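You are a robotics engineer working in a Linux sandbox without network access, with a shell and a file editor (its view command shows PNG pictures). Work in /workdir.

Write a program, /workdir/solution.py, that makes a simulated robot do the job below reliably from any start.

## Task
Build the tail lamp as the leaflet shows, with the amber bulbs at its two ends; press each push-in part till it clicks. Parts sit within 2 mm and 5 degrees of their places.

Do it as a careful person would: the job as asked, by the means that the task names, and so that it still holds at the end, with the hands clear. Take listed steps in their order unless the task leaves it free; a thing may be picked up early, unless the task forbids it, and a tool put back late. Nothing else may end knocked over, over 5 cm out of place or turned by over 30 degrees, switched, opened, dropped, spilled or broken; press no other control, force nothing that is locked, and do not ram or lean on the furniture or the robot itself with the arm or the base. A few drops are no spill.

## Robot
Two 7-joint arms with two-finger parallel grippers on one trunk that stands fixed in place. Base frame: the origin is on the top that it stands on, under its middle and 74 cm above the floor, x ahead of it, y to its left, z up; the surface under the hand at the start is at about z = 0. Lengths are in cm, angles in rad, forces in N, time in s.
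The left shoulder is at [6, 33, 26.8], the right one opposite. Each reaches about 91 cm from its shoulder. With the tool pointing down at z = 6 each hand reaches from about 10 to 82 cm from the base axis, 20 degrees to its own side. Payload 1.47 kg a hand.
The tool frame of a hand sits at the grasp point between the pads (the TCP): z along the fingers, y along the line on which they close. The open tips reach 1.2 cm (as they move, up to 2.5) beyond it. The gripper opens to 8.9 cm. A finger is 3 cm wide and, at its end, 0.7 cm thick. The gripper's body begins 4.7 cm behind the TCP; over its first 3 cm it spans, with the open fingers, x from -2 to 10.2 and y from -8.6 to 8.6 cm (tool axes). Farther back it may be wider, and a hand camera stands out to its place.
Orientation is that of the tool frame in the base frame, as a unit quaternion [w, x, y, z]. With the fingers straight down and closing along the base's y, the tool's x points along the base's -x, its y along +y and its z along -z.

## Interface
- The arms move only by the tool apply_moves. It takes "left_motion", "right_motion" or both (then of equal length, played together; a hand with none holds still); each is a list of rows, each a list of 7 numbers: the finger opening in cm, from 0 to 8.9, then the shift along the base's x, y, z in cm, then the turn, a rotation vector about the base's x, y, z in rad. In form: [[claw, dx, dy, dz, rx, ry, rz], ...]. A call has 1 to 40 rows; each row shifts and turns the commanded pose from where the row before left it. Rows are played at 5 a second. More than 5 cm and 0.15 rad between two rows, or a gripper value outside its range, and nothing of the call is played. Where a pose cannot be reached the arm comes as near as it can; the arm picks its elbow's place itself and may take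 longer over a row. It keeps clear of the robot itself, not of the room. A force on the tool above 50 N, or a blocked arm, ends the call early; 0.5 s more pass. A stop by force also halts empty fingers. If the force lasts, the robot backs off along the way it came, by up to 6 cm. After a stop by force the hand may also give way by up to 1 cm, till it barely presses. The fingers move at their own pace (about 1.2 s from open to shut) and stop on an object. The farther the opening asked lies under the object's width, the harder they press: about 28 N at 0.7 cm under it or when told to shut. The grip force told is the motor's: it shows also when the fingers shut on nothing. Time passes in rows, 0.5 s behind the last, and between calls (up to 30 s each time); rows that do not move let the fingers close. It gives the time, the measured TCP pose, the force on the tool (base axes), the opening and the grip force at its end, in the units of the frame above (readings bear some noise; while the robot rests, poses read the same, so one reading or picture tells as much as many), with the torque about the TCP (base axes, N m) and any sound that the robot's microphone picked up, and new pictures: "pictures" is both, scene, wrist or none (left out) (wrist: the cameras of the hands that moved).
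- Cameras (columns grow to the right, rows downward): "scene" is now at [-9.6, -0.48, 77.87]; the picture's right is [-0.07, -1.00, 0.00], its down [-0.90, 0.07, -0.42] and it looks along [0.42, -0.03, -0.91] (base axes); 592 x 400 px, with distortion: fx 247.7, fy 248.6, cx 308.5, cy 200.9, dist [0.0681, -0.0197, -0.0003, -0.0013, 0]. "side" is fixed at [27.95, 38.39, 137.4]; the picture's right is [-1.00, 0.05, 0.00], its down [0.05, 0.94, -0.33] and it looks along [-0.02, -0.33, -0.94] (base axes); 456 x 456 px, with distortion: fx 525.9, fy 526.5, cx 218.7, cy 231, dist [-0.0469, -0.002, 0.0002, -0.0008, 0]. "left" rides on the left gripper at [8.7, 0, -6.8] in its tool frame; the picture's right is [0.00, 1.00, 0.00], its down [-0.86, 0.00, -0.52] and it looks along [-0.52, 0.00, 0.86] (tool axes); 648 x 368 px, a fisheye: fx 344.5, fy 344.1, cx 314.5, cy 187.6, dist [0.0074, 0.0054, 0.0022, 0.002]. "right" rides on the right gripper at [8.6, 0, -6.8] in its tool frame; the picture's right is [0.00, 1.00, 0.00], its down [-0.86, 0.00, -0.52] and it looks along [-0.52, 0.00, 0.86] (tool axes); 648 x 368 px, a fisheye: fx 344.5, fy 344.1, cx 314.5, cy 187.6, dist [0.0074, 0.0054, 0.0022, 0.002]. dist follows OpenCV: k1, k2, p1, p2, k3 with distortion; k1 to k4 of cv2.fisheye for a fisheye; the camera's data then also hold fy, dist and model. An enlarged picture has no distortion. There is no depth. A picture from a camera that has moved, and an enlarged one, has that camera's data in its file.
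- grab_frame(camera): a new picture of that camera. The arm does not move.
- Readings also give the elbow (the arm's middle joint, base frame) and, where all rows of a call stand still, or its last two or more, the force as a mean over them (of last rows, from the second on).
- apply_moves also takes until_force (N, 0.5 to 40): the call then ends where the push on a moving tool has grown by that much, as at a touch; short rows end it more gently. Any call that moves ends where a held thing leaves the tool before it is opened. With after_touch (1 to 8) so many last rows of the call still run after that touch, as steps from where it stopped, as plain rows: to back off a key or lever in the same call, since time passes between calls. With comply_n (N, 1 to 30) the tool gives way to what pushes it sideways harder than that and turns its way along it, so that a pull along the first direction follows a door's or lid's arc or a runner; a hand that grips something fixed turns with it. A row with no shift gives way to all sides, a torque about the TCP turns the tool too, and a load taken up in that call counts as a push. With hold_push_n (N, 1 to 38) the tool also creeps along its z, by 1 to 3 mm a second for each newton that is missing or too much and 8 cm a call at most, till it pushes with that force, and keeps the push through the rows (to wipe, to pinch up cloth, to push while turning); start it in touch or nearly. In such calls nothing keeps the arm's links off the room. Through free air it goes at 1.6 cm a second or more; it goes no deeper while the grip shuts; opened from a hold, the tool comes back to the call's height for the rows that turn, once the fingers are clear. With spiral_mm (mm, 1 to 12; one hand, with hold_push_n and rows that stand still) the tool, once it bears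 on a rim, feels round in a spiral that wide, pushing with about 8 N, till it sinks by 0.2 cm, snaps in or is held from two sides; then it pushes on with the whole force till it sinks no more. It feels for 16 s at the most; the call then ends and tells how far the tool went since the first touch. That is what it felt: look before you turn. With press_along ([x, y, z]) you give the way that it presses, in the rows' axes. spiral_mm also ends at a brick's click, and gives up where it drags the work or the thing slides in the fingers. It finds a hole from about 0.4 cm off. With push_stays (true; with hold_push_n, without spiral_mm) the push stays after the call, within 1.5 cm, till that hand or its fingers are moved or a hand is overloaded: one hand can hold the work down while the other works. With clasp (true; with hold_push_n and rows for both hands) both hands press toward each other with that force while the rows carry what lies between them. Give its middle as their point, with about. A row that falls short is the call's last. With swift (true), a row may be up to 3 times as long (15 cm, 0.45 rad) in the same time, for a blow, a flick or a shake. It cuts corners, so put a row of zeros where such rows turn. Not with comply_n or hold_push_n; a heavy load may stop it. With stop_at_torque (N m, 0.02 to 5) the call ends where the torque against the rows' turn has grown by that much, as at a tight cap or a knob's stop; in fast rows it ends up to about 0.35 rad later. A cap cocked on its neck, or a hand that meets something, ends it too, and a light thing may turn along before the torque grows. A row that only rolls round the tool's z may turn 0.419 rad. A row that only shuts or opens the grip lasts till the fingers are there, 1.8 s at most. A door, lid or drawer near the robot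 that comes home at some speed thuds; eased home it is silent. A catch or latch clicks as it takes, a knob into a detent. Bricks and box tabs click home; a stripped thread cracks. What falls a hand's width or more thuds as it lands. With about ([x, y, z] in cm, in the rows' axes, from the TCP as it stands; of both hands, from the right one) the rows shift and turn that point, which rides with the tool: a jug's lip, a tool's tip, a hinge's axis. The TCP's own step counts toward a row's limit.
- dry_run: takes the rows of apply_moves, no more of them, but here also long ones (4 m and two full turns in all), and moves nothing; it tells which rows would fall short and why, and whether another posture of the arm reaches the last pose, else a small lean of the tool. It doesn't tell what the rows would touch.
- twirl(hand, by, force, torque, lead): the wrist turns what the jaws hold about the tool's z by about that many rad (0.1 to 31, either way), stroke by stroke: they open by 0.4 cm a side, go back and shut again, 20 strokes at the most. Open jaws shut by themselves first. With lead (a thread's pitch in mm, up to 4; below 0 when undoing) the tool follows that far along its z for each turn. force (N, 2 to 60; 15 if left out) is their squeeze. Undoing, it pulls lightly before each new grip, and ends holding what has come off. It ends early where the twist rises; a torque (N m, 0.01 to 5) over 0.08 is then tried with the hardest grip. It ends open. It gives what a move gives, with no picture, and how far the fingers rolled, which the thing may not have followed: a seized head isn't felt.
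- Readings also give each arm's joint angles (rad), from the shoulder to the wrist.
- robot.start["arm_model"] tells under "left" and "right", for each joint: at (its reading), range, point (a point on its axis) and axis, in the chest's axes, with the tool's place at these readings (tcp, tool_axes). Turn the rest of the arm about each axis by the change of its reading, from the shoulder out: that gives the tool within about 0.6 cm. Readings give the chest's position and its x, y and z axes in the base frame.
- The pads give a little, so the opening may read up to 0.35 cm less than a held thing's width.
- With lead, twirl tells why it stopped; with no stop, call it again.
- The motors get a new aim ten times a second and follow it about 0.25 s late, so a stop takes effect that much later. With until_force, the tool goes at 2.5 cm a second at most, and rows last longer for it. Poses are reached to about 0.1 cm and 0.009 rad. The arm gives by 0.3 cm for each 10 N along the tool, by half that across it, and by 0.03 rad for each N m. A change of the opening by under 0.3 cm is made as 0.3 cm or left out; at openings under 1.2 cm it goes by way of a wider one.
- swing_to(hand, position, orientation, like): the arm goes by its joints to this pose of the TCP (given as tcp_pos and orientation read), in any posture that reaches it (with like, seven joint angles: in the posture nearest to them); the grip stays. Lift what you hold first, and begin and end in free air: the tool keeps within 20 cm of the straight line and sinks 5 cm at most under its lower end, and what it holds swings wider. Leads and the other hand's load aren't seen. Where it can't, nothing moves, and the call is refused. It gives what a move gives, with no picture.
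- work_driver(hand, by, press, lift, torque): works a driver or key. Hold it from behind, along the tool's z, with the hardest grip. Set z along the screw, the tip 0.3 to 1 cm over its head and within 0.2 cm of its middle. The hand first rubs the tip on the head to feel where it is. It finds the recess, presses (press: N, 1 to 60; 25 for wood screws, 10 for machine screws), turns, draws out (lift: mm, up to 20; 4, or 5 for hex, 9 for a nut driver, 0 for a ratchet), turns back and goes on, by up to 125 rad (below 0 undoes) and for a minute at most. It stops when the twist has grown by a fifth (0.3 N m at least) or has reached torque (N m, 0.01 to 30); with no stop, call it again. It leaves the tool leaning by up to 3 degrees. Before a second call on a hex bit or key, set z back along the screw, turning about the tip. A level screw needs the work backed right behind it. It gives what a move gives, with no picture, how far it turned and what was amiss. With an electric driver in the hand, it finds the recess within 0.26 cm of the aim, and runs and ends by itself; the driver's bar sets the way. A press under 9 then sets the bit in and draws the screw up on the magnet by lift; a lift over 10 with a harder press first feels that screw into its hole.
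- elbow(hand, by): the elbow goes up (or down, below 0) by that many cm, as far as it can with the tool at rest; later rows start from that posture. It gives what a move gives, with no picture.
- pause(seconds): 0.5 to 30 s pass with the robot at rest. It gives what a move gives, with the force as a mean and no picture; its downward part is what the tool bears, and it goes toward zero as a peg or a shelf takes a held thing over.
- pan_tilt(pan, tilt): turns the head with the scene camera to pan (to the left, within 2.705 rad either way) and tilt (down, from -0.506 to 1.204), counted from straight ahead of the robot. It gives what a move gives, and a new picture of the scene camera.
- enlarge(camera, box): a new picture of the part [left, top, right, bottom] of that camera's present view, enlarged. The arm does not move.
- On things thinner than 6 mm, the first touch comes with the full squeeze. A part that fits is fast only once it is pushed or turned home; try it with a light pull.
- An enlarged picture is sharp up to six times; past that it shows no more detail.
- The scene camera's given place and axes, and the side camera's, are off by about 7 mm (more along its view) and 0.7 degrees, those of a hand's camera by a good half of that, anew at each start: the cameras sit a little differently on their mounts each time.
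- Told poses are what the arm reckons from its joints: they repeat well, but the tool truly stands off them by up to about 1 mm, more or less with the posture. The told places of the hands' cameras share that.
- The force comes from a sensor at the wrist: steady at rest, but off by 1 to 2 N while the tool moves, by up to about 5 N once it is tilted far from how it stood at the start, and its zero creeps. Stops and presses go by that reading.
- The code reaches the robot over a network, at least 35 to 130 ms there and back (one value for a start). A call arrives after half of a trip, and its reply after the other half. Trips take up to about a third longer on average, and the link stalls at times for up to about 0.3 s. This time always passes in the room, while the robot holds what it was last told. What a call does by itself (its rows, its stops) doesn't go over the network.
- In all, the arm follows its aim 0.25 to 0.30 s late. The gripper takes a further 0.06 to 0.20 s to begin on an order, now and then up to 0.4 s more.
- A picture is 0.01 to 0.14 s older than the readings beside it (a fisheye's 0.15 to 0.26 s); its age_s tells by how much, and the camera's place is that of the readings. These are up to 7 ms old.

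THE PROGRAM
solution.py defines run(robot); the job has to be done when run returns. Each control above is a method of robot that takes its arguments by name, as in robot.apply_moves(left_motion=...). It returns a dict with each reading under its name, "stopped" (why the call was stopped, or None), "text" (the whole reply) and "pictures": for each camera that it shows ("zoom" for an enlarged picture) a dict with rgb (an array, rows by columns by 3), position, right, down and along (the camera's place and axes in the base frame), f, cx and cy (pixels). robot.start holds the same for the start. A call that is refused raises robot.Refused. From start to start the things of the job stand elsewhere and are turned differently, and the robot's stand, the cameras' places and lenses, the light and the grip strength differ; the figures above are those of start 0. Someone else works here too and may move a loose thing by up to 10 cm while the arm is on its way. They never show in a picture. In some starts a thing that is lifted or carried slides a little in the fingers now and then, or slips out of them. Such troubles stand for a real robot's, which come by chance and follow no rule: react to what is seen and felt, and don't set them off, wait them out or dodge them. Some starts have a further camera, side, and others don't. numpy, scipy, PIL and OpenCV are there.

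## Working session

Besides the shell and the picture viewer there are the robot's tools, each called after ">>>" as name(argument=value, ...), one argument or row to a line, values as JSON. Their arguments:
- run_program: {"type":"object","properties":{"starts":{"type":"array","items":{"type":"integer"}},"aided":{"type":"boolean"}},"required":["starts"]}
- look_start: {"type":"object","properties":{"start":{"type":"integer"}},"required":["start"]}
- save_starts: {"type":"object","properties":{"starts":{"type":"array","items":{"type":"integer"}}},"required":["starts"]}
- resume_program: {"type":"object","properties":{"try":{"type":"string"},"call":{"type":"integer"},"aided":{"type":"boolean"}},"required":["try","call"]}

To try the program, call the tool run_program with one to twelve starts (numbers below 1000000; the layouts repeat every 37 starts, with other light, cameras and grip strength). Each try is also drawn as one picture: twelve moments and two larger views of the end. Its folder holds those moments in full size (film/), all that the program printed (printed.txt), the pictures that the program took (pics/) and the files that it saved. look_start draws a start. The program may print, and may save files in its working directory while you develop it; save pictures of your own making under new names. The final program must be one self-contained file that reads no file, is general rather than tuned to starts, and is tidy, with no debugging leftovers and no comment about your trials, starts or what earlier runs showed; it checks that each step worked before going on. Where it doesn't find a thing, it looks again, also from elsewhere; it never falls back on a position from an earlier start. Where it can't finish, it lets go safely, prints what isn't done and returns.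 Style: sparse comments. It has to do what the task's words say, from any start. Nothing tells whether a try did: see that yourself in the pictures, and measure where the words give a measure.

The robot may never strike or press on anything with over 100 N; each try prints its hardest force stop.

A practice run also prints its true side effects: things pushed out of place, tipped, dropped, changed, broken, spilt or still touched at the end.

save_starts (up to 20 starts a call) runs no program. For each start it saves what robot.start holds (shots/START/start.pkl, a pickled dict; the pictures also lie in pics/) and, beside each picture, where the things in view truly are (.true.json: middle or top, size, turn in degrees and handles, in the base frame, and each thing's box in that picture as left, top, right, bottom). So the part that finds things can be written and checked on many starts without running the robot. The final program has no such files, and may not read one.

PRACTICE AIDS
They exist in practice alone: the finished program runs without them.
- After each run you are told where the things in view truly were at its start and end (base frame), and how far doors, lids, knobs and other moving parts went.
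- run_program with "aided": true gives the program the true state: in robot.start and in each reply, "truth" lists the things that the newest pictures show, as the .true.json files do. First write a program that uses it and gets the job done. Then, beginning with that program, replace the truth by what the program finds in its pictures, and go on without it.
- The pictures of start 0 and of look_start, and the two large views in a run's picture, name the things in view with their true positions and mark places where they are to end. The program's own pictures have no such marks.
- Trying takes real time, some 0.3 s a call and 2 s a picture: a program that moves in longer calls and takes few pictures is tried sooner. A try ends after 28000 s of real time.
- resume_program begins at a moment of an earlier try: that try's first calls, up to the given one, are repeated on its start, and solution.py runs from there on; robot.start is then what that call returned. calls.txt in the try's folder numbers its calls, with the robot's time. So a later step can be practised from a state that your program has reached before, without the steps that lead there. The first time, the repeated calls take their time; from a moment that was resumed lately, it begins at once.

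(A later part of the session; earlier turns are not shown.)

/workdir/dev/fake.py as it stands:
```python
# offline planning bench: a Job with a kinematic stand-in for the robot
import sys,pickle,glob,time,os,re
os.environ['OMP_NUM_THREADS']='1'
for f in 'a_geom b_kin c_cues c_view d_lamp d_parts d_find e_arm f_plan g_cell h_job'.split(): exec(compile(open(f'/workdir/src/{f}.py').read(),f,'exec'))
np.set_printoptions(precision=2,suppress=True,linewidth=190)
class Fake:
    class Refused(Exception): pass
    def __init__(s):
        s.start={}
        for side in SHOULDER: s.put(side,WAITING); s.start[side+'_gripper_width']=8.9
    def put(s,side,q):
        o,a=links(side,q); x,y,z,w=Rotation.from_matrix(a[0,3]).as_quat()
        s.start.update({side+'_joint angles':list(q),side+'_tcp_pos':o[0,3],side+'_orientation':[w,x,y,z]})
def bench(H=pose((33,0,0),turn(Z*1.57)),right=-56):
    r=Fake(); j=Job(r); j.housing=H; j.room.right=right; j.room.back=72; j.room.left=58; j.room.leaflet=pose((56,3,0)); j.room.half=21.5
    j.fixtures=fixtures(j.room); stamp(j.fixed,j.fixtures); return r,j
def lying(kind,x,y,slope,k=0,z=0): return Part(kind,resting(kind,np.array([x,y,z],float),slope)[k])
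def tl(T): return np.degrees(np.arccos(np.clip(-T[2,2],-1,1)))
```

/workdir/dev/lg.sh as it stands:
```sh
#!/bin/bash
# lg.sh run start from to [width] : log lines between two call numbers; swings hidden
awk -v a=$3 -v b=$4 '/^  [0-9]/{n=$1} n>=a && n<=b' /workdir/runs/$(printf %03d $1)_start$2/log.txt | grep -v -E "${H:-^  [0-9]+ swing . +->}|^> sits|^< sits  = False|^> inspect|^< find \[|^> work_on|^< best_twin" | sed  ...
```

```bash
cd /workdir && sed -n 520,528p runs/027_start123/log.txt | grep -v swing | cut -c1-190; for f in runs/02[67]_start*/log.txt; do echo -n "$(echo $f | cut -d/ -f2) "; awk '/^> pick .*<red lens/{p=1} p&&/^< line_up/{s=s" T"$6$7} p&&/hold_push|STOP/{match($0,/-> \[[^]]*\] t[0-9]+ F\[[^]]*\] w[0-9.]+/); x=substr($0,RSTART+3,RLENGTH-3); s=s" |" x ($0~/HEARD/?" SNAP":"")} p&&/^< work_on/{print s; s=""; p=0}' $f | sed -E 's/ +/ /g; s/\[ /[/g; s/F\[[^ ]+ [^ ]+ /F/g; s/\[[^ ]+ [^ ]+ ([0-9.]+) ?\]/\1/g' | cut -c1-260; done
```

```text
  411 apply l [ 0.    0.   -2.01] until_force=3.5 -> [32.63  0.21 10.03] t0 F[-0.3  0.8  0.4] w0.00 g22  STOP  touch 
  412 apply l [0. 0. 0.] hold_push_n=17.6 -> [32.66  0.11  9.97] t1 F[-0.7  0.1 16.6] w0.00 g22   
  413 apply l [0. 0. 0.] hold_push_n=32 -> [32.54  0.06  9.86] t5 F[-2.4  0.5 31.2] w0.00 g22   
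  414 apply l [ 0.41 -0.5   2.95]  -> [32.51  0.25 11.28] t3 F[-0.1  0.4 -0.3] w0.00 g22   
< press  = True  0.5s
< work_on  = True  4.6s
> work_on small lens {[ 0.   -5.3   2.85] t0 y0}
> inspect <small lens [ 51.58 -42.5    2.17] t19 y90 s0.62>
026_start74  T6.91]t179 |6.93 t0 F0.7] w5.80 |6.88 t1 F17. ] w5.80 |6.74 t1 F31.6] w5.80 SNAP
026_start75  T6.42]t180 |6.68 t0 F-0.5] w5.80 |6.18 t0 F20.4] w5.80 SNAP |5.71 t1 F25.2] w5.80
026_start81  T6.32]t180 |6.38 t0 F-0.3] w5.80 |6.23 t1 F17.1] w5.80 SNAP |6.19 t1 F29. ] w5.80
026_start82  T6.36]t180 |6.38 t0 F0.5] w5.79 |6.34 t1 F15. ] w5.79 |6.18 t0 F29.5] w5.79 SNAP
026_start84  T6.88]t179 |7.16 t1 F-0.2] w5.79 |6.75 t1 F18.5] w5.79 SNAP |6.63 t1 F28.9] w5.79
026_start87  T6.28]t180 |6.42 t0 F0.6] w5.85 |6.27 t1 F15.1] w5.81 |6.1 t0 F29.1] w5.81 SNAP
026_start88  |12.25 t2 F-0.7] w4.96 T6.4] |6.53 t0 F-0.9] w5.84 |6.15 t1 F16.1] w5.80 SNAP |6.06 t0 F29.4] w5.80
026_start89  T6.39]t180 |6.38 t0 F1.2] w5.81 |6.33 t1 F15.7] w5.81 |6.19 t0 F28.3] w5.81 SNAP
026_start90  T6.28]t180 |6.61 t0 F-0.3] w5.81 |6.26 t1 F17.9] w5.81 |5.73 t0 F25.3] w5.81 SNAP
026_start91  T6.47]t180 |6.98 t0 F1. ] w5.80 |6.47 t0 F1.4] w5.83 |6.45 t0 F16.5] w5.83 |6.27 t0 F29. ] w5.80 SNAP
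026_start92  T6.18]t180 |6.59 t0 F-0.5] w5.81 |6.08 t0 F17.3] w5.81 SNAP |6.05 t0 F29.8] w5.81
026_start93  T6.38]t180 |6.34 t0 F0.5] w5.80 |6.29 t1 F16.2] w5.80 |6.17 t1 F28.9] w5.80 SNAP
027_start113  T6.31]t178 |6.64 t2 F0.3] w5.84 |6.29 t1 F17.6] w5.80 |5.66 t1 F26. ] w5.80 SNAP
027_start114  T6.21]t179 |6.53 t1 F-1.4] w5.82 |6.09 t1 F14.3] w5.79 |5.95 t0 F29.2] w5.79 SNAP
027_start115  T6.29]t179 |6.66 t1 F0.8] w5.80 |6.24 t1 F13.8] w5.80 |5.59 t1 F26.2] w5.80 SNAP
027_start116  T6.33]t179 |6.54 t1 F1. ] w5.89 |6.3 t1 F15.9] w5.79 |6.09 t0 F29.7] w5.79 SNAP
027_start117  T6.37]t180 |6.41 t0 F0.8] w5.83 |6.32 t1 F15.3] w5.81 |6.18 t0 F29.7] w5.81 SNAP
027_start120  T6.36]t179 |6.38 t1 F1.1] w5.84 |6.22 t0 F14.4] w5.80 |5.63 t0 F24.8] w5.80 SNAP
027_start123  T6.24]t180 |6.53 t0 F1. ] w5.95 |6.49 t1 F16. ] w5.92 |6.11 t3 F25.8] w5.85 |10.16 t0 F0.9] w0.00 |10.03 t0 F0.3] w0.00 |9.92 t0 F1. ] w0.00 |10.03 t0 F0.4] w0.00 |9.97 t1 F16.6] w0.00 |9.86 t5 F31.2] w0.00
027_start128  T6.24]t180 |6.6 t0 F-0.2] w5.92 |6.17 t0 F14. ] w5.80 |6.02 t0 F30.5] w5.80 SNAP
027_start129  T6.25]t180 |6.84 t0 F-0.5] w5.88 |6.25 t1 F1.3] w5.81 |6.19 t1 F17.9] w5.81 |5.98 t0 F29. ] w5.81 SNAP
027_start130  |3.57 t0 F-0.1] w5.80 T6.29]t180 |6.58 t0 F-0.4] w5.92 |6.08 t0 F15.6] w5.80 |5.89 t0 F28.6] w5.80 SNAP
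027_start91  T6.74]t179 |6.87 t0 F1. ] w5.80 |6.85 t0 F14.7] w5.80 |6.68 t1 F28.7] w5.80 SNAP
027_start93  T6.33]t180 |6.39 t0 F-0.2] w5.80 |6.35 t1 F17.7] w5.80 |6.19 t1 F28.9] w5.80 SNAP
```

```bash
cd /workdir && cat src/b_kin.py src/d_lamp.py; ls runs/027_start123/film | head -20
```

```text
# ---------------------------------------------------------------- the arms and the room

SHOULDER = {"left": np.array([6, 33, 26.8]), "right": np.array([6, -33, 26.8])}
SIGNS = {"left": np.array([-1, 1, -1, 1, -1, 1, -1.0]), "right": np.ones(7)}
UPPER, FORE, WRIST, HAND = np.array([[5.25, 0, 29.3], [-7.75, 0, 34.25], [-7.6, 0, 9.7], [0, 0, 14.98]])
LOWEST = np.array([-2.1, -1.4, -2.1, 0.1, -2.0, -0.4, -3.05])
HIGHEST = np.array([2.1, 1.7, 2.1, 3.02, 2.0, 2.45, 3.05])
WAITING = np.array([0, -0.6, 0, 1.6, 0, 2.14, 0])
REACHING = np.array([0, -0.1, 0, 1.8, 0, 1.44, 0])
FLANGE = np.diag([-1.0, -1, 1])
DOWN = np.diag([-1.0, 1, -1])
CAMERA = pose((8.66, 0, -6.78), turn(Y * -0.544) @ turn(Z * TAU / 4))
OPEN = 8.9
# Balls that cover an arm: link, place on it, radius toward the walls, radius toward the table and the other arm.
BALLS = np.array([
    (0, 0, 0, 10, 10.5, 5), (0, 0, 0, 20, 10, 5), (0, 5.25, 0, 29.3, 12, 8),
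    (1, -7.75, 0, 8, 11, 7), (1, -7.75, 0, 17, 7.5, 5), (1, -7.75, 0, 26, 8, 5),
    (2, 0, 0, 0, 9, 6), (2, -7.6, 0, 0, 7, 5), (2, -7.6, 0, 7, 4.5, 4.2),
    (3, 0, 0, -13, 4.5, 4.2), (3, 0, 2.2, -8.5, 3.8, 3.6), (3, 0, -2.2, -8.5, 3.8, 3.6),
    (3, 0, 6, -4.5, 2.6, 2.2), (3, 0, -6, -4.5, 2.6, 2.2), (3, -4, 0, -8.8, 2.6, 2.4), (3, -4, 0, -11.2, 2.6, 2.4),
    (3, 9.3, 0, -7.8, 2.6, 2.4), (3, 5.8, 0, -10.7, 2, 1.8)])
LINK = BALLS[:, 0].astype(int)
# Balls by which the robot keeps clear of itself: on the wrist and hand (link, place, radius), and fixed (place, radius).
GUARD = np.array([
    (2, 0, 0, 0, 5), (2, -7.6, 0, 0, 5), (2, -7.6, 0, 7, 4.2), (3, 0, 0, -13, 4.2), (3, 0, 0, -9, 3.9), (3, -2.1, 0, -10, 3.8),
    (3, 0, 5.7, -5.8, 1.3), (3, 0, -5.7, -5.8, 1.3), (3, 8.6, 0, -8.4, 2.2), (3, 5.8, 0, -10.7, 1.8)])
FEET = np.array([(7.65, 33, 5.8, 7.8), (7.65, -33, 5.8, 7.8), (0.5, 0, 3.75, 5.7)])
BODY = np.vstack([FEET, [(x, y, z, r) for y in (33, -33) for x, z, r in ((7.1, 15, 6.4), (6, 21, 6.5), (6, 27, 8.3))]])


def spin(axis, angles):
    c, s = np.cos(angles), np.sin(angles)
    R = np.zeros(np.shape(angles) + (3, 3))
    i, j = (axis + 1) % 3, (axis + 2) % 3
    R[..., axis, axis], R[..., i, i], R[..., j, j], R[..., j, i], R[..., i, j] = 1, c, c, s, -s
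    return R


def links(side, q):
    """Origins and axes of the upper arm, forearm, wrist and tool for each row of joint angles."""
    q = np.atleast_2d(q) * SIGNS[side]
    upper = spin(2, q[:, 0]) @ spin(1, q[:, 1]) @ spin(2, q[:, 2])
    fore = upper @ spin(1, q[:, 3])
    wrist = fore @ spin(2, q[:, 4]) @ spin(1, q[:, 5])
    tool = wrist @ spin(2, q[:, 6]) @ FLANGE
    steps = np.stack([0 * upper[:, 0] + SHOULDER[side], upper @ UPPER, fore @ FORE, wrist @ WRIST + tool @ HAND], 1)
    return steps.cumsum(1), np.stack([upper, fore, wrist, tool], 1)


def balls(frames, table=BALLS):
    (origins, axes), link = frames, table[:, 0].astype(int)
    return origins[:, link] + np.einsum("nbij,bj->nbi", axes[:, link], table[:, 1:4])


def gap_to_robot(points, radius):
    x, y, z = np.moveaxis(points, -1, 0)
    trunk = np.hypot(x + 0.12 * z, y) - np.where(z > 62, 9, 3.3)
    return np.minimum(trunk, (norm(points[..., None, :] - BODY[:, :3]) - BODY[:, 3]).min(-1)) - radius


def uphill(places):
    """The way up from these places, for each cm of height: it leans away from the robot's bulging feet."""
    out = (places[..., None, :] - FEET[:, :3]) * (1, 1, 0)
    return Z + (unit(out) * np.clip((FEET[:, 3] + 3.7 - norm(out)) / 7, 0, 0.5)[..., None]).sum(-2)


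def postures(side, T, n=120):
    """All joint angles that put the tool at T, one family for each angle of the last joint."""
    q7 = np.linspace(-2.95, 2.95, n)
    wrist = T[:3, :3] @ FLANGE @ spin(2, -q7)
    reach = T[:3, 3] - T[:3, :3] @ HAND - wrist @ WRIST - SHOULDER[side]
    bend = ((reach ** 2).sum(1) - UPPER @ UPPER - FORE @ FORE) / (2 * norm(UPPER) * norm(FORE))
    q4 = np.arccos(np.clip(bend, -1, 1)) + np.arctan2(UPPER[0], UPPER[2]) - np.arctan2(FORE[0], FORE[2])
    in_fore, in_wrist = spin(1, -q4) @ UPPER + FORE, np.einsum("nji,nj->ni", wrist, reach)
    sine = -in_wrist[:, 1] / np.minimum(in_fore[:, 0], -1e-6)
    valid = (np.abs(bend) < 1) & (np.abs(sine) < 1)
    found = []
    for q5 in (np.arcsin(np.clip(sine, -1, 1)), wrap(np.pi - np.arcsin(np.clip(sine, -1, 1)))):
        q6 = wrap(np.arctan2(in_fore[:, 0] * np.cos(q5), in_fore[:, 2]) - np.arctan2(in_wrist[:, 0], in_wrist[:, 2]))
        R = wrist @ spin(1, -q6) @ spin(2, -q5) @ spin(1, -q4)
        for s in (1, -1):
            shoulder = (np.arctan2(s * R[:, 1, 2], s * R[:, 0, 2]), s * np.arccos(np.clip(R[:, 2, 2], -1, 1)),
                        np.arctan2(s * R[:, 2, 1], -s * R[:, 2, 0]))
            found.append(np.stack([*shoulder, q4, q5, q6, q7], 1)[valid])
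    q = np.vstack(found) * SIGNS[side]
    return q[((q > LOWEST + 0.06) & (q < HIGHEST - 0.06)).all(1)]


class Room:
    """What the arms must keep off: the table, two walls and the leaflet."""

    def __init__(self):
        self.right, self.back, self.left = -52.0, 66.0, 54.0
        self.leaflet, self.half = pose((49, 5, 0)), 35.0

    def gap(self, points, radius):
        x, y, z = np.moveaxis(points, -1, 0)
        behind, aside, _ = np.moveaxis(move(inv(self.leaflet), points), -1, 0)
        outside = np.stack([z * 0.515 - behind * 0.857, np.abs(aside) - self.half, z - 26])
        leaflet = np.where(outside.max(0) > 0, norm(np.moveaxis(np.maximum(outside, 0), 0, -1)), outside.max(0))
        shelf = np.maximum(self.left + 2 - y, z - 16)
        return np.min([y - self.right, self.back - x, leaflet, shelf, z], axis=0) - radius


# ---------------------------------------------------------------- the housing (origin: on the table, under its middle)

SOCKETS = (-9.3, -2.75, 2.75, 9.3)
FLOOR, RIM, LEDGE_Y, RELAY_Y, TAB_X, TAB_TOP, PIN_X = 2.8, 3.38, -5.3, 5.5, 14.3, 2.39, 5.8


def housing_shape():
    solids = [lathe((1.1, FLOOR), (1.1, 3.7), (1.02, 3.8), x=x, n=24) for x in SOCKETS]
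    solids += [lathe((0.755, FLOOR), (0.755, 3.5), (0.675, 3.6), y=LEDGE_Y, n=24), block(1.7, 1.7, 2.1, 3.29, y=RELAY_Y),
               np.vstack([block(15.98, 7.79, 0.25, 0.85), block(15.73, 7.54, 0, 1.1)]),
               block(15.9, 1.49, 1.1, TAB_TOP), block(8.19, 2.1, 1.1, FLOOR, y=-5.09)]
    curves = [oblong(0.735, 0.27, 3.8, x) for x in SOCKETS]
    curves += [oblong(0.48, 0.18, 3.6, y=LEDGE_Y), oblong(1.7, 1.7, 3.29, y=RELAY_Y), oblong(5.75, 2.96, RIM),
               oblong(2.39, 1.59, RIM, y=LEDGE_Y), oblong(2.16, 1.35, RIM, y=LEDGE_Y)]
    for s in (-1, 1):
        curves += [ring(0.43, FLOOR, s * PIN_X, LEDGE_Y, 24), ring(0.705, TAB_TOP, s * TAB_X, 0, 24),
                   oblong(0.13, 0.37, 3.29, s * 0.6, RELAY_Y), oblong(2.96, 2.96, RIM, s * SOCKETS[-1])]
    hidden = [block(12.5, 3.2, 1.1, FLOOR), block(1.7, 2.2, 1.1, 2.1, y=RELAY_Y - 0.5),
              block(2.39, 0.12, FLOOR, RIM, y=LEDGE_Y - 1.47), block(2.39, 0.12, FLOOR, RIM, y=LEDGE_Y + 1.47)]
    for s in (-1, 1):
        hidden += [block(12.5, 0.12, FLOOR, RIM, y=s * 3.08), block(0.12, 3.2, FLOOR, RIM, s * 12.38),
                   block(0.3, 3.2, FLOOR, RIM, s * 6.04), block(0.12, 1.59, FLOOR, RIM, s * 2.28, LEDGE_Y)]
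    return Shape(solids, curves, hidden), Shape(solids[:6], (), hidden)


HOUSING, WHITE_PIECES = housing_shape()


def fingertip(opening):
    """How far the fingers reach beyond the TCP."""
    return 5.5 * np.sqrt(1 - ((opening / 2 - 0.9) / 5.5) ** 2) - 2.99


def finger_shape(opening):
    tip, solids = fingertip(opening), []
    for s in (-1, 1):
        for inner, outer, half, end, length, r in ((0, 0.7, 1.6, 0, 4, 0.5), (0.7, 1.2, 0.8, 0.7, 3.6, 0)):
            solids.append(block(half, length / 2, s * (opening / 2 + inner), s * (opening / 2 + outer), 0, tip - end - length / 2, r)[:, [0, 2, 1]])
        solids.append(np.vstack([oblong(1.5, 1.3, tip - 4, 0, s * (opening / 2 + 1.7)), oblong(1.5, 2.6, -6, 0, s * (opening / 4 + 3.6))]))
    return Shape(solids)


def plan_of(view, image, middle, half, z, step):
    """The picture laid flat on the plane at that height; rows run along y and columns along x."""
    xs, ys = (middle[k] + np.arange(-half[k], half[k] + 1e-6, step) for k in (0, 1))
    grid = np.stack([*np.meshgrid(xs, ys), np.full((len(ys), len(xs)), z)], -1)
    pixels = view.project(grid)
    return grid, sample(image, pixels), view.sees(pixels)


def locate(view, layers, middle, span, yaws):
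    """The pose on the table at which each layer's points (all at one height) fall best on its image, and how well."""
    step, best = 0.2, (0, None)
    n = int(max(norm(points[:, :2]).max() for _, points in layers) / step) + 1
    plans = [plan_of(view, image, middle, np.add(span, n * step), points[0, 2], step) for image, points in layers]
    maps = [blur(np.where(seen, plan, 0.4).astype(np.float32), 0.3 / step) for _, plan, seen in plans]
    for yaw in yaws:
        R = turn(Z * yaw)
        score = np.prod([sum(image[n + j:len(image) - n + j, n + i:image.shape[1] - n + i]
                             for i, j, _ in np.round(points @ R.T / step).astype(int)) / len(points)
                         for image, (_, points) in zip(maps, layers)], axis=0)
        j, i = np.unravel_index(score.argmax(), score.shape)
        if score[j, i] > best[0]:
            best = (score[j, i], pose((*plans[0][0][n + j, n + i, :2], 0), R))
    return best


def spot_housing(view, middle, span, yaws):
    """Finds the bare housing by its white sockets on black."""
    _, tones, seen = plan_of(view, view.map(light), middle, np.add(span, 10), 3.6, 0.3)
    tones = view.map(light) - np.percentile(tones[seen], 5)
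    sockets = np.array([(x, 0, 3.6) for x in SOCKETS] + [(0, LEDGE_Y, 3.6), (0, RELAY_Y, 3.6)])
    ground = np.array([(x, y, 3.6) for x in SOCKETS for y in (-2, 2)] + [(x, LEDGE_Y, 3.6) for x in (-6, -3, 3, 6)])
    bright = blur(ramp(tones, 0.7, 1.0), 0.5 * view.scale(np.r_[middle, 3.6]))
    plate = 0.5 + ramp(view.map(blue), 0, 0.2) / 2, np.array([(x, 6.3, 1.1) for x in (-7, -5, 5, 7)])
    score, T = locate(view, [(bright, sockets), (ramp(tones, 0.8, 0.5), ground), plate], middle, span, yaws)
    return T if score > 0.2 else None


def spot_plate(view, near):
    """Finds the housing, whatever it bears, by the blue plate that it lies on."""
    plate = ramp(view.map(blue), 0, 0.25)
    inside, outside = (along(oblong(15.98 + d, 7.79 + d, 1.0), 1.5)[0] for d in (-0.35, 0.4))
    inside = inside[(np.abs(inside[:, 1]) > 4) & (np.abs(inside[:, 0]) > 9) | (inside[:, 1] > 7)]
    return locate(view, [(plate, inside), (1 - plate, outside)], near[:2, 3], (12, 12), heading(near) + np.arange(-0.6, 0.61, 0.025))


def measure_room(room, whole, near):
    """The walls stand where the table's green ends; the leaflet is a white line 42 cm long on it."""
    grid, plan, seen = plan_of(whole, whole.map(green), (45, 0), (45, 80), 0, 0.5)
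    _, labels, stats, _ = cv2.connectedComponentsWithStats(((plan > 0.5) & seen).astype(np.uint8))
    table = (stats[labels, cv2.CC_STAT_AREA] > 1200) & (labels > 0)
    x, y = np.where(table, grid[..., 0], 0), np.where(table, grid[..., 1], 0)
    ahead, beside = (grid[0, :, 0] > 40) & (grid[0, :, 0] < 68), np.abs(np.abs(grid[:, 0, 1]) - 40) < 10
    room.right = min(room.right, np.percentile(y.min(0)[ahead], 30) + 1)
    room.left = np.clip(np.percentile(y.max(0)[ahead], 60), room.left, 62)
    room.back = max(room.back, np.percentile(x.max(1)[beside], 70) - 1)
    foot = [(0.5, y, 0) for y in np.linspace(-20.3, 20.3, 15)]
    before = [(-0.5, y, 0) for y in np.linspace(-20, 20, 15)] + [(0.4, y, 0) for y in (-23, -22.2, -21.8, 21.8, 22.2, 23)]
    paper = near.map(grey) * ramp(near.map(light), 4.6, 4.9)
    score, T = locate(near, [(paper, np.array(foot)), (1 - paper, np.array(before))], (55, 0), (12, 25), np.arange(-0.3, 0.31, 0.015))
    if score > 0.4:
        room.leaflet, room.half = T, 21.5


def fixtures(room):
    stand = np.vstack([oblong(9, room.half, 0, 8.6), oblong(0.5, room.half, 26, 15.5)])
    column = Shape([lathe((7.0, 0), (7.0, 1.6), n=24), lathe((5.0, 0), (5.0, 22), n=24)])
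    return [(Shape([stand]), room.leaflet), (Shape([lathe((5.2, 0), (5.2, 5.5), n=24), lathe((3.5, 0), (3.5, 30), n=16)]), pose()),
            *((column, pose(place * (1, 1, 0))) for place in SHOULDER.values())]


def calibrate(views, rough):
    """The hand camera's true place on its mount, and the housing's pose, from views all round the housing."""
    placed = []
    for view in views:
        T = spot_housing(view, rough[:2, 3], (4, 4), heading(rough) + np.arange(-0.12, 0.121, 0.015))
        if T is None:
            return None
        T = fit([view], [(WHITE_PIECES, light)], T, (0.5, 0.5, 0.8, 0.008, 0.008, 0.03), (0.7, 0.5, 0.3, 0.2))
        placed.append(fit([view], [(HOUSING, None)], T, (0.1, 0.1, 0.2, 0.008, 0.008, 0.005), (0.12, 0.1)))
    spread = np.r_[0.5, 0.5, 0.5, 0.008, 0.008, 0.008, 2, 2, 0.01, 1e-4, 1e-4, 0.05, np.full(3 * len(views), 0.03)]

    def scene(x):
        cameras = [shifted(nudged(view.told, x[:6]), x[12 + 3 * k:15 + 3 * k]) for k, view in enumerate(views)]
        return cameras, nudged(rough, x[6:12])

    def errors(x):
        cameras, T = scene(x)
        return np.concatenate([m.errors(T, camera) for m, camera in zip(matches, cameras)])

    matches, x = [Match(view, HOUSING, T, 0.1) for view, T in zip(views, placed)], np.zeros(len(spread))
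    for reach in (200, 40, 8, 2):
        for m in matches:
            m.reach = reach
        x = solve(errors, matches, spread, x)
    for reach in (0.12, 0.08):
        cameras, T = scene(x)
        for view, camera in zip(views, cameras):
            view.pose = camera
        matches = [Match(view, HOUSING, T, reach) for view in views]
        x = solve(errors, matches, spread, x)
    return nudged(np.eye(4), x[:6]), scene(x)[1]


def refit_housing(views, T, place):
    """The housing's pose as these views show it round a place on it, and how well they do."""
    looks, about, found = [(HOUSING, None)], T @ pose(place), []
    for reaches in ((0.15, 0.1, 0.07), (0.6, 0.35, 0.15, 0.07)):
        near = fit(views, looks, T, (0.3, 0.3, 0.03, 0.002, 0.002, 0.015), reaches, about)
        found.append((near, agreement(views, looks, near)))
    return max(found, key=lambda f: f[1])
00_0s.png
01_71s.png
02_122s.png
03_188s.png
04_308s.png
05_480s.png
06_665s.png
07_922s.png
08_1139s.png
09_1402s.png
10_1640s.png
11_1949s.png
```

```bash
cd /workdir; cat dev/chain.py
```

```text
# offline: plan chains with routes on a kinematic stand-in
exec(open('/workdir/dev/fake.py').read())
def fkT(side,q):
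    o,a=links(side,q); return poses(a[:,3],o[:,3])
def track(side,q,T):
    for _ in range(60):
        Ts=fkT(side,q+np.vstack([np.zeros(7),1e-4*np.eye(7)]))
        e=np.r_[T[:3,3]-Ts[0,:3,3],10*rotvec(T[:3,:3]@Ts[0,:3,:3].T)]
        if norm(e)<.02: break
        J=np.array([np.r_[t[:3,3]-Ts[0,:3,3],10*rotvec(t[:3,:3]@Ts[0,:3,:3].T)] for t in Ts[1:]]).T/1e-4
        q=q+np.linalg.pinv(J)@(e*min(1,1.5/norm(e)))
    return q
WID=[0]; WORST=[9]
def _swing(a,q):
    if q is None: raise Trouble('a pose is out of reach')
    a.route(q); a.cell.robot.put(a.side,q)
def _rows(a,rows,**o):
    T=a.tool; q=a.joints
    for row in rows:
        T=pose(T[:3,3]+row[:3],turn(row[3:])@T[:3,:3]); q=track(a.side,q,T)
        w=a.claw; f=np.array([(0,s*(w/2+out),fingertip(w)-back) for s in(-1,1) for out,back in((-0.2,0.9),(0.05,1.9))])
        WORST[0]=min(WORST[0],gap_to_robot(balls(links(a.side,q),GUARD),GUARD[:,4]).min(),gap_to_robot(move(T,f),1).min())
    a.cell.robot.put(a.side,q); a.cell.state[a.side+'_gripper_width']=max(a.claw,WID[0]); return {'stopped':None}
Arm.swing,Arm.rows=_swing,_rows; Fake.dry_run=lambda s,**k:{'text':''}
_pick=Job.pick; INFO=[]
def pick(j,arm,part,g,w): WID[0]=w; INFO.append(f' {arm.side[0]}{tl(part.pose@g):.0f}'); _pick(j,arm,part,g,w)
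Job.pick=pick
_sd=Job.set_down
def sd(j,arm,T): INFO.append(f'/{tl(T):.0f}'); _sd(j,arm,T); j.loose[-1].pose=shifted(j.loose[-1].pose,.6*Z); p=j.loose[-1]; INFO.append(f'>{p.middle[:2].round()}t{np.degrees(tilt(p.pose)):.0f}')
Job.set_down=sd
def trychain(j,part,seat,others=(),quiet=False):
    j.loose=[*others,part];t=time.time();INFO[:]=[f'{part.kind.name} {part.middle.round(1)} t{np.degrees(tilt(part.pose)):.0f} y{np.degrees(np.arctan2(part.pose[1,2],part.pose[0,2])):.0f}:']; WORST[0]=9; ok=False
    for a in j.arms.values(): a.part,a.shunned=None,[]; j.robot.put(a.side,WAITING)
    for n in range(7):
        part.tries+=1
        try:
            arms=j.arms_for(part.middle,part.kind.side); a=j.use(arms[0]); a.claw=OPEN
            st=Planner(a,j.terrain(part)).viewpoints(part.middle,19+part.kind.shape.radius,3)
            if st: a.swing(st[-1])
            arm,plan=j.choose(a,j.terrain(part),lambda pl:pl.direct(part,j.housing@seat))
            if plan: j.pick(arm,part,*plan[:2]); arm.hover(plan[2]@plan[0]); INFO.append(' DIRECT'); ok=True; break
            if not j.restage(arm,part,seat):
                m=part.middle; WID[0]=0
                if not j.shove(arm,part): INFO.append(' NONE');break
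                INFO.append(f' shove{(part.middle-m)[:2].round(1)}')
            part=j.loose[-1]
        except Trouble as e:
            INFO.append(f' !{e}')
            if any(a.part for a in j.arms.values()): break
            for a in j.arms.values(): a.shunned,a.goal=a.shunned+[a.goal]*(a.goal is not None),None
    if not quiet or not ok or any('!' in x for x in INFO) or WORST[0]<.1: print(''.join(INFO),'gap %.1f %.0fs'%(WORST[0],time.time()-t),flush=True)
    return ok
def upto(j,kind): j.fitted=[Part(k,s) for k in LEAFLET_ORDER[:LEAFLET_ORDER.index(kind)] for s in k.seats]
```

```bash
cd /workdir && sh dev/lg.sh 27 130 236 262 170 | head -24; grep -n "clear bulb" runs/027_start130/log.txt | head -5 | cut -c1-200; echo; sh dev/lg.sh 27 113 700 872 150 | grep -v "^ *<[a-z].* s0\.[0-9]*>$" | grep -v "^< direct .*s1.00" | grep -v "\[0 0 0\] ->.* g0 $" | head -70
```

```text
< find_held V59 = <amber bulb [-0.05 -0.01 2.71] t179 y115 s0.92> moved [0 0 0] [0 0 0]
< refit_housing [V59] = [{[33.94 0.7 -0.02] t0 y162} 0.87] moved [-0.02 -0.03 -0.02] 0.001
< line_up = [{[25.08 3.51 7.49] t179 y-83} True]
 239 l [-0.01 -0.03 -5.69]  -> [25.14 3.5 7.66] t1 F[-0.9 -0.1 1.2] w1.96 g22 STOP touch 
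 240 l [0 0 0] hold_push_n=21 -> [25.09 3.51 7.53] t1 F[-1.5 2.2 21.1] w1.96 g22 HEARD snap 
 241 l [0 0 0] -> [25.08 3.52 7.52] t1 F[-0.7 -0.1 0.6] w2.52 g0 
 242 l [0.21 -0.32 3.88] -> [25.02 3.5 10.53] t1 F[-0.6 0 0.5] w2.52 g0 
< insert = True
< work_on = True
 243 l [0 0 0] -> [25.01 3.49 10.52] t1 F[-0.6 -0.1 0.5] w8.88 g0 
< inspect = [left [V60 V61 V62]] <clear bulb [33.84 33.65 3.04] t0 y90 s0.63>
< direct <clear bulb [33.84 33.65 3.04] t0 y90 s0.63> {[36.56 -0.14 2.9 ] t0 y162} = [1.08 {[0 0 4.61] t180 y-1} 1.96 {[36.56 -0.14 2.7 ] t0 y162}] pitch -0 tip [0 0 2.1]
> pick left <clear bulb [33.84 33.65 3.04] t0 y90 s0.63> {[0 0 4.61] t180 y-1} 1.96
 253 l [0 0 0] -> [31.96 34.8 14.28] t0 F[-0.6 0 0.6] w2.60 g0 
 255 l [0 0 -4.75]  -> [33.84 33.66 5.82] t0 F[-0.8 -0.1 0.8] w2.60 g0 
 256 l [0 0 0] -> [33.84 33.66 5.82] t0 F[-0.7 0 0.9] w1.96 g22 
 257 l [0 0 6.93] -> [33.79 33.64 12.74] t0 F[-0.9 0.1 0.5] w1.96 g22 
< find_held V63 = <clear bulb [-0.01 -0.01 2.78] t180 y-2 s0.84> moved [0.01 -0.01 0 ] [0 0.01 -0.02]
> insert left {[-2.75 0 2.9 ] t0 y0}
> line_up left {[-2.75 0 2.9 ] t0 y0} 0
< find_held V64 = <clear bulb [-0.01 -0.01 2.78] t180 y-2 s0.84> moved [0 0 0] [0 0 0]
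< refit_housing [V64] = [{[33.95 0.69 0.01] t0 y162} 0.91] moved [0.01 -0.01 0.01] -0.001
< line_up = [{[36.55 -0.13 7.59] t180 y160} True]
34:> survey [33. 31.  1.] 40 [reflector cup amber bulb clear bulb small bulb grommet]
44:< find [V14 V15 V16 V17] clear bulb = [<clear bulb [33.85 33.65  3.03] t0 y0 s0.63> <clear bulb [30.77 37.36  2.8 ] t1 y-0 s0.59>] 0.50/0.89 0.43/0.90 1.6s
64:   <clear bulb [33.85 33.65  3.03] t0 y0 s0.63>
65:   <clear bulb [30.77 37.36  2.8 ] t1 y-0 s0.59>
305:> work_on clear bulb {[-2.75  0.    2.9 ] t0 y0}

 700 l [0 0 0] hold_push_n=17.6 -> [38.54 13.51 6.14] t0 F[-4 1.2 19.7] w0.00 g22 
 701 l [0 0 0] hold_push_n=32 -> [38.51 13.52 6.13] t1 F[-2.1 2.1 31.8] w0.00 g22 
 702 l [0.56 -0.33 6.54] -> [38.31 13.57 11.03] t1 F[-0.8 -0.6 0.5] w0.00 g23 
< press = True
< work_on = True
< inspect = [right [V146 V147 V148]] <relay [20.06 -43.03 1.42] t91 y103 s0.54>
< direct <relay [20.06 -43.03 1.42] t91 y103 s0.54> {[30.03 0.33 2.3 ] t0 y78} = None
< direct <relay [20.06 -43.03 1.42] t91 y103 s0.54> {[30.03 0.33 2.3 ] t0 y78} = None
> restage right <relay [20.06 -43.03 1.42] t91 y103 s0.54> {[0 5.5 2.3] t0 y0}
> pick right <relay [20.06 -43.03 1.42] t91 y103 s0.54> {[1.78 -0.83 2.54] t80 y-25} 2.80
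 719 r [-0.06 0.73 -8.72]  -> [19.72 -43.5 3.35] t17 F[0.1 -0.9 0.6] w3.51 g0 
 720 r [0 0 0] -> [19.72 -43.5 3.36] t17 F[-0.1 -0.8 0.9] w2.88 g21 
 721 r [0 0 9] -> [19.73 -43.58 12.39] t17 F[0.5 -0.8 -0.1] w2.88 g20 
> set_down right {[48.16 -12.78 3.43] t170 y-30}
## Trying again: the relay slipped out.
> survey [31.67 -39.73 1 ] 30
< survey = None 
 doubtful
> search relay
< inspect = [right [V153 V154 V155]] <relay [20.1 -39.58 1.55] t88 y80 s0.57>
< direct <relay [20.1 -39.58 1.55] t88 y80 s0.57> {[30.03 0.33 2.3 ] t0 y78} = None
< direct <relay [20.1 -39.58 1.55] t88 y80 s0.57> {[30.03 0.33 2.3 ] t0 y78} = None
> restage right <relay [20.1 -39.58 1.55] t88 y80 s0.57> {[0 5.5 2.3] t0 y0}
> pick left <relay [20.1 -39.58 1.55] t88 y80 s0.57> {[-1.21 -1.55 2.54] t80 y52} 2.80
 752 l [-0.03 -0.86 -8.66]  -> [20.08 -39.21 3.41] t19 F[0.1 -0.3 0.2] w3.49 g0 
 753 l [0 0 0] -> [20.08 -39.22 3.43] t19 F[0 -0.9 0.5] w2.88 g22 
 754 l [0 0 9.22] -> [20.05 -39.23 12.66] t19 F[-0.2 -0.3 0 ] w2.88 g21 
> set_down left {[21.9 6.66 3.43] t170 y-90}
 756 l [0 0 -9.79]  -> [21.89 6.68 3.62] t10 F[-0.2 -0.4 0.8] w2.84 g21 STOP touch 
 758 l [0 0 7.76] -> [21.92 6.63 11.36] t10 F[-0.2 -0.1 0.4] w3.84 g0 
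< restage = True
< work_on = False
< inspect = [right [V156 V157 V158]] <relay [21.79 6.38 1.53] t88 y-2 s1.00>
> pick right <relay [21.79 6.38 1.53] t88 y-2 s1.00> {[-0.43 -1.17 4.64] t150 y-110} 2.80
 774 r [0 0 -8.46]  -> [21.9 8.77 2.94] t58 F[-0.4 -0.2 -0.2] w3.51 g0 
 775 r [0 0 0] -> [21.9 8.78 2.94] t58 F[-0.4 -0.1 0.2] w2.76 g17 
 776 r [0 0 9.13] -> [21.92 8.84 12.08] t58 F[-0.2 0.3 0 ] w1.72 g0 STOP the held thing left the tool 
## Trying again: the relay slipped out.
> survey [21.92 8.84 1 ] 30
< survey = None 
 doubtful
> search relay
< inspect = [right [V163 V164 V165]] <relay [22.68 5.02 2.21] t178 y-150 s0.48>
< direct <relay [22.68 5.02 2.21] t178 y-150 s0.48> {[30.03 0.33 2.3 ] t0 y78} = None
< direct <relay [22.68 5.02 2.21] t178 y-150 s0.48> {[30.03 0.33 2.3 ] t0 y78} = None
> restage right <relay [22.68 5.02 2.21] t178 y-150 s0.48> {[0 5.5 2.3] t0 y0}
> pick right <relay [22.68 5.02 2.21] t178 y-150 s0.48> {[-1.19 0.82 1.47] t40 y145} 2.80
 804 r [0.03 -0.02 -8.67]  -> [23.29 6.34 3.03] t39 F[0.1 -0.6 1.4] w3.49 g0 STOP touch 
 805 r [0 0 0] -> [23.28 6.35 3.06] t39 F[-0.5 -0.4 2 ] w2.80 g20 
 806 r [0 0 8.77] -> [23.23 6.34 11.88] t39 F[-0.1 -0.3 -0.1] w2.80 g20 
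> set_down right {[47.85 -13.3 2.91] t130 y90}
 809 r [0 0 -9.86]  -> [47.84 -13.28 3.19] t50 F[-0.2 -1.3 0.7] w2.80 g20 STOP touch 
 811 r [0 0 8.3] -> [47.82 -13.26 11.47] t50 F[-0.8 -1.6 0.1] w3.79 g0 
< restage = True
< work_on = False
< inspect = [right [V166 V167 V168]] <relay [47.8 -12.71 1.43] t91 y-177 s1.00>
> restage right <relay [47.8 -12.71 1.43] t91 y-177 s1.00> {[0 5.5 2.3] t0 y0}
> pick right <relay [47.8 -12.71 1.43] t91 y-177 s1.00> {[-1.43 1.71 4.29] t140 y130} 2.80
 827 r [0 0 -7.85]  -> [47.69 -10.55 3.63] t51 F[-0.5 -0.6 0.5] w3.49 g0 
 828 r [0 0 0] -> [47.69 -10.55 3.63] t51 F[-0.7 -0.7 0.6] w2.76 g18 
 829 r [0 0 9.33] -> [47.7 -10.52 13.01] t51 F[-0.4 -0.5 -0.1] w2.76 g17 
> set_down right {[48.75 -7.78 4.29] t140 y-90}
 833 r [0 0 -9.26]  -> [48.79 -7.75 4.25] t40 F[-0.3 -1.4 1.3] w2.76 g16 STOP touch 
 835 r [0 0 7.35] -> [48.76 -7.78 11.59] t40 F[-0.3 -1.3 0.4] w3.77 g0 
< restage = True
< work_on = False
< inspect = [right [V169 V170 V171]] <relay [48.82 -5.49 2.21] t1 y125 s1.00>
> pick left <relay [48.82 -5.49 2.21] t1 y125 s1.00> {[0.23 -0.73 4.99] t160 y-73} 2.80
 850 l [0.04 -0.03 -6.56]  -> [49.24 -4.9 5.07] t20 F[0.3 -0.5 0.6] w3.49 g0 
 851 l [0 0 0] -> [49.25 -4.78 5.09] t20 F[0.4 -0.6 0.6] w2.80 g17 
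```

```bash
cd /workdir && cat dev/lv.py dev/fake.py; sed -n '/^def bench/,$p' dev/chain.py | head -20; cat src/c_view.py | sed -n 1,75p
```

```text
# views of a real run: R=Run(17,4); v=R.view(102); python dev/lv.py run start:V,V,.. [start:V..] [c=cols] [s=scale] [crop=cm]
exec(open('/workdir/dev/off.py').read())
KINDS={k.name:k for k in LEAFLET_ORDER}
class Run:
    def __init__(s,run,start):
        d=f'/workdir/runs/{run:03d}_start{start}';s.L=pickle.load(open(d+'/log.pkl','rb'));s.start=start
        s.fs=sorted(glob.glob(d+'/pics/*_zoom.png'),key=lambda f:int(f.split('/')[-1].split('_')[0]))
    def view(s,n):
        l=s.L[n];rgb=cv2.imread(s.fs[n])[...,::-1].copy()
        v=View({**l['pic'],'rgb':rgb},l['mount'],l['white']).without([(finger_shape(l['width']),l['tool'])],.1);v.rgb=rgb;v.l=l;v.n=n
        return v
def overlay(v,fits=None,crop=0,gamma=.8):
    im=(255*(v.rgb/255.)**gamma).astype(np.uint8);c=None
    for name,T in v.l['fits'] if fits is None else fits:
        if name=='housing': im=dots(v,move(T,HOUSING.edges(move(inv(T),v.eye),9/v.scale(T[:3,3]))[0]),(0,255,255),im,6)
        else:
            k=KINDS[name];im=show(v,k.shape,T,(255,0,255),im,8);c=move(T,k.shape.middle) if c is None else c
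            for sh,_ in k.marks: im=show(v,sh,T,(0,255,0),im,12)
    if crop and c is not None:
        z=im.shape[0]/(2*crop*v.scale(c));u=v.project(c)
        im=cv2.warpAffine(im,np.array([[z,0,im.shape[1]/2-z*u[0]],[0,z,im.shape[0]/2-z*u[1]]]),im.shape[1::-1],flags=cv2.INTER_CUBIC)
    return im
if __name__=='__main__' and sys.argv[0].endswith('lv.py'):
    o=dict(a.split('=') for a in sys.argv[2:] if '=' in a);ims=[];tags=[]
    for a in sys.argv[2:]:
        if ':' in a:
            R=Run(int(sys.argv[1]),int(a.split(':')[0]))
            for n in map(int,a.split(':')[1].split(',')):
                ims.append(overlay(R.view(n),[] if 'raw' in o else None,float(o.get('crop',0)),float(o.get('g',.8))));tags.append(f'{R.start}:{n}')
    mont(ims,int(o.get('c',3)),'/workdir/pics/m.png',float(o.get('s',.7)),tags)
# offline planning bench: a Job with a kinematic stand-in for the robot
import sys,pickle,glob,time,os,re
os.environ['OMP_NUM_THREADS']='1'
for f in 'a_geom b_kin c_cues c_view d_lamp d_parts d_find e_arm f_plan g_cell h_job'.split(): exec(compile(open(f'/workdir/src/{f}.py').read(),f,'exec'))
np.set_printoptions(precision=2,suppress=True,linewidth=190)
class Fake:
    class Refused(Exception): pass
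    def __init__(s):
        s.start={}
        for side in SHOULDER: s.put(side,WAITING); s.start[side+'_gripper_width']=8.9
    def put(s,side,q):
        o,a=links(side,q); x,y,z,w=Rotation.from_matrix(a[0,3]).as_quat()
        s.start.update({side+'_joint angles':list(q),side+'_tcp_pos':o[0,3],side+'_orientation':[w,x,y,z]})
def bench(H=pose((33,0,0),turn(Z*1.57)),right=-56):
    r=Fake(); j=Job(r); j.housing=H; j.room.right=right; j.room.back=72; j.room.left=58; j.room.leaflet=pose((56,3,0)); j.room.half=21.5
    j.fixtures=fixtures(j.room); stamp(j.fixed,j.fixtures); return r,j
def lying(kind,x,y,slope,k=0,z=0): return Part(kind,resting(kind,np.array([x,y,z],float),slope)[k])
def tl(T): return np.degrees(np.arccos(np.clip(-T[2,2],-1,1)))


# ---------------------------------------------------------------- pictures

class View:
    """An enlarged picture. Colours are kept as logarithms, so that a shadow only shifts them."""

    def __init__(self, picture, mount=np.eye(4), white=np.zeros(3)):
        U, _, W = np.linalg.svd(np.c_[picture["right"], picture["down"], picture["along"]])
        self.told = pose(picture["position"], U @ W)
        self.pose = self.told @ mount
        self.f, self.centre = picture["f"], np.array([picture["cx"], picture["cy"]])
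        self.size = np.array(picture["rgb"].shape[1::-1])
        self.tone = (np.log(cv2.GaussianBlur(picture["rgb"].astype(np.float32), (0, 0), 0.8) + 10) - white).astype(np.float32)
        self.free = np.ones(self.tone.shape[:2], np.uint8)
        self.maps = {}

    @property
    def eye(self):
        return self.pose[:3, 3]

    def project(self, points, camera=None):
        seen = move(inv(self.pose if camera is None else camera), points)
        return self.f * seen[..., :2] / np.maximum(seen[..., 2:], 0.5) + self.centre

    def scale(self, point):
        """Pixels to the centimetre at that point."""
        return self.f / max((point - self.eye) @ self.pose[:3, 2], 0.5)

    def ground(self, pixels, z=0.0):
        rays = np.c_[(np.atleast_2d(pixels) - self.centre) / self.f, np.ones(len(np.atleast_2d(pixels)))] @ self.pose[:3, :3].T
        return self.eye + rays * (z - self.eye[2]) / np.minimum(rays[:, 2:], -0.05)

    def map(self, cue):
        if cue not in self.maps:
            self.maps[cue] = cue(*np.moveaxis(self.tone, 2, 0)).astype(np.float32)
        return self.maps[cue]

    def sees(self, pixels):
        return sample(self.free, pixels, cv2.BORDER_CONSTANT) > 0

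    def without(self, things, margin):
        """The same view, less what these things (shapes with their poses) take up."""
        view = copy.copy(self)
        view.free = self.free.copy()
        for shape, T in things:
            clouds = [move(T, s.corners) for s in shape.solids]
            ahead = [c[(c - self.eye) @ self.pose[:3, 2] > 0.5] for c in clouds]
            taken = paint(np.zeros_like(self.free), [self.project(c) for c in ahead if len(c)])
            if taken.any():
                reach = min(1 + int(margin * self.scale(move(T, shape.middle))), 40)
                view.free &= 1 - cv2.dilate(taken, np.ones((2 * reach + 1,) * 2, np.uint8))
        return view


def sample(image, pixels, border=cv2.BORDER_REPLICATE):
    flat = np.asarray(pixels, np.float32).reshape(-1, 2)
    padded = np.resize(flat, (len(flat) // 512 + 1, 512, 2)) if len(flat) else np.zeros((1, 512, 2), np.float32)
    values = cv2.remap(image, padded, None, cv2.INTER_LINEAR, borderMode=border)
    return values.reshape(-1, *image.shape[2:])[:len(flat)].reshape(np.shape(pixels)[:-1] + image.shape[2:])


def paint(image, clouds, value=1):
    for cloud in clouds:
        cv2.fillConvexPoly(image, cv2.convexHull(np.round(np.clip(cloud, -4000, 4000) * 16).astype(np.int32)), value, cv2.LINE_8, 4)
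    return image


def blur(image, sigma):
    return cv2.GaussianBlur(image, (0, 0), sigma)


def ramp(value, zero, one):
    return np.clip((value - zero) / (one - zero), 0, 1)
```

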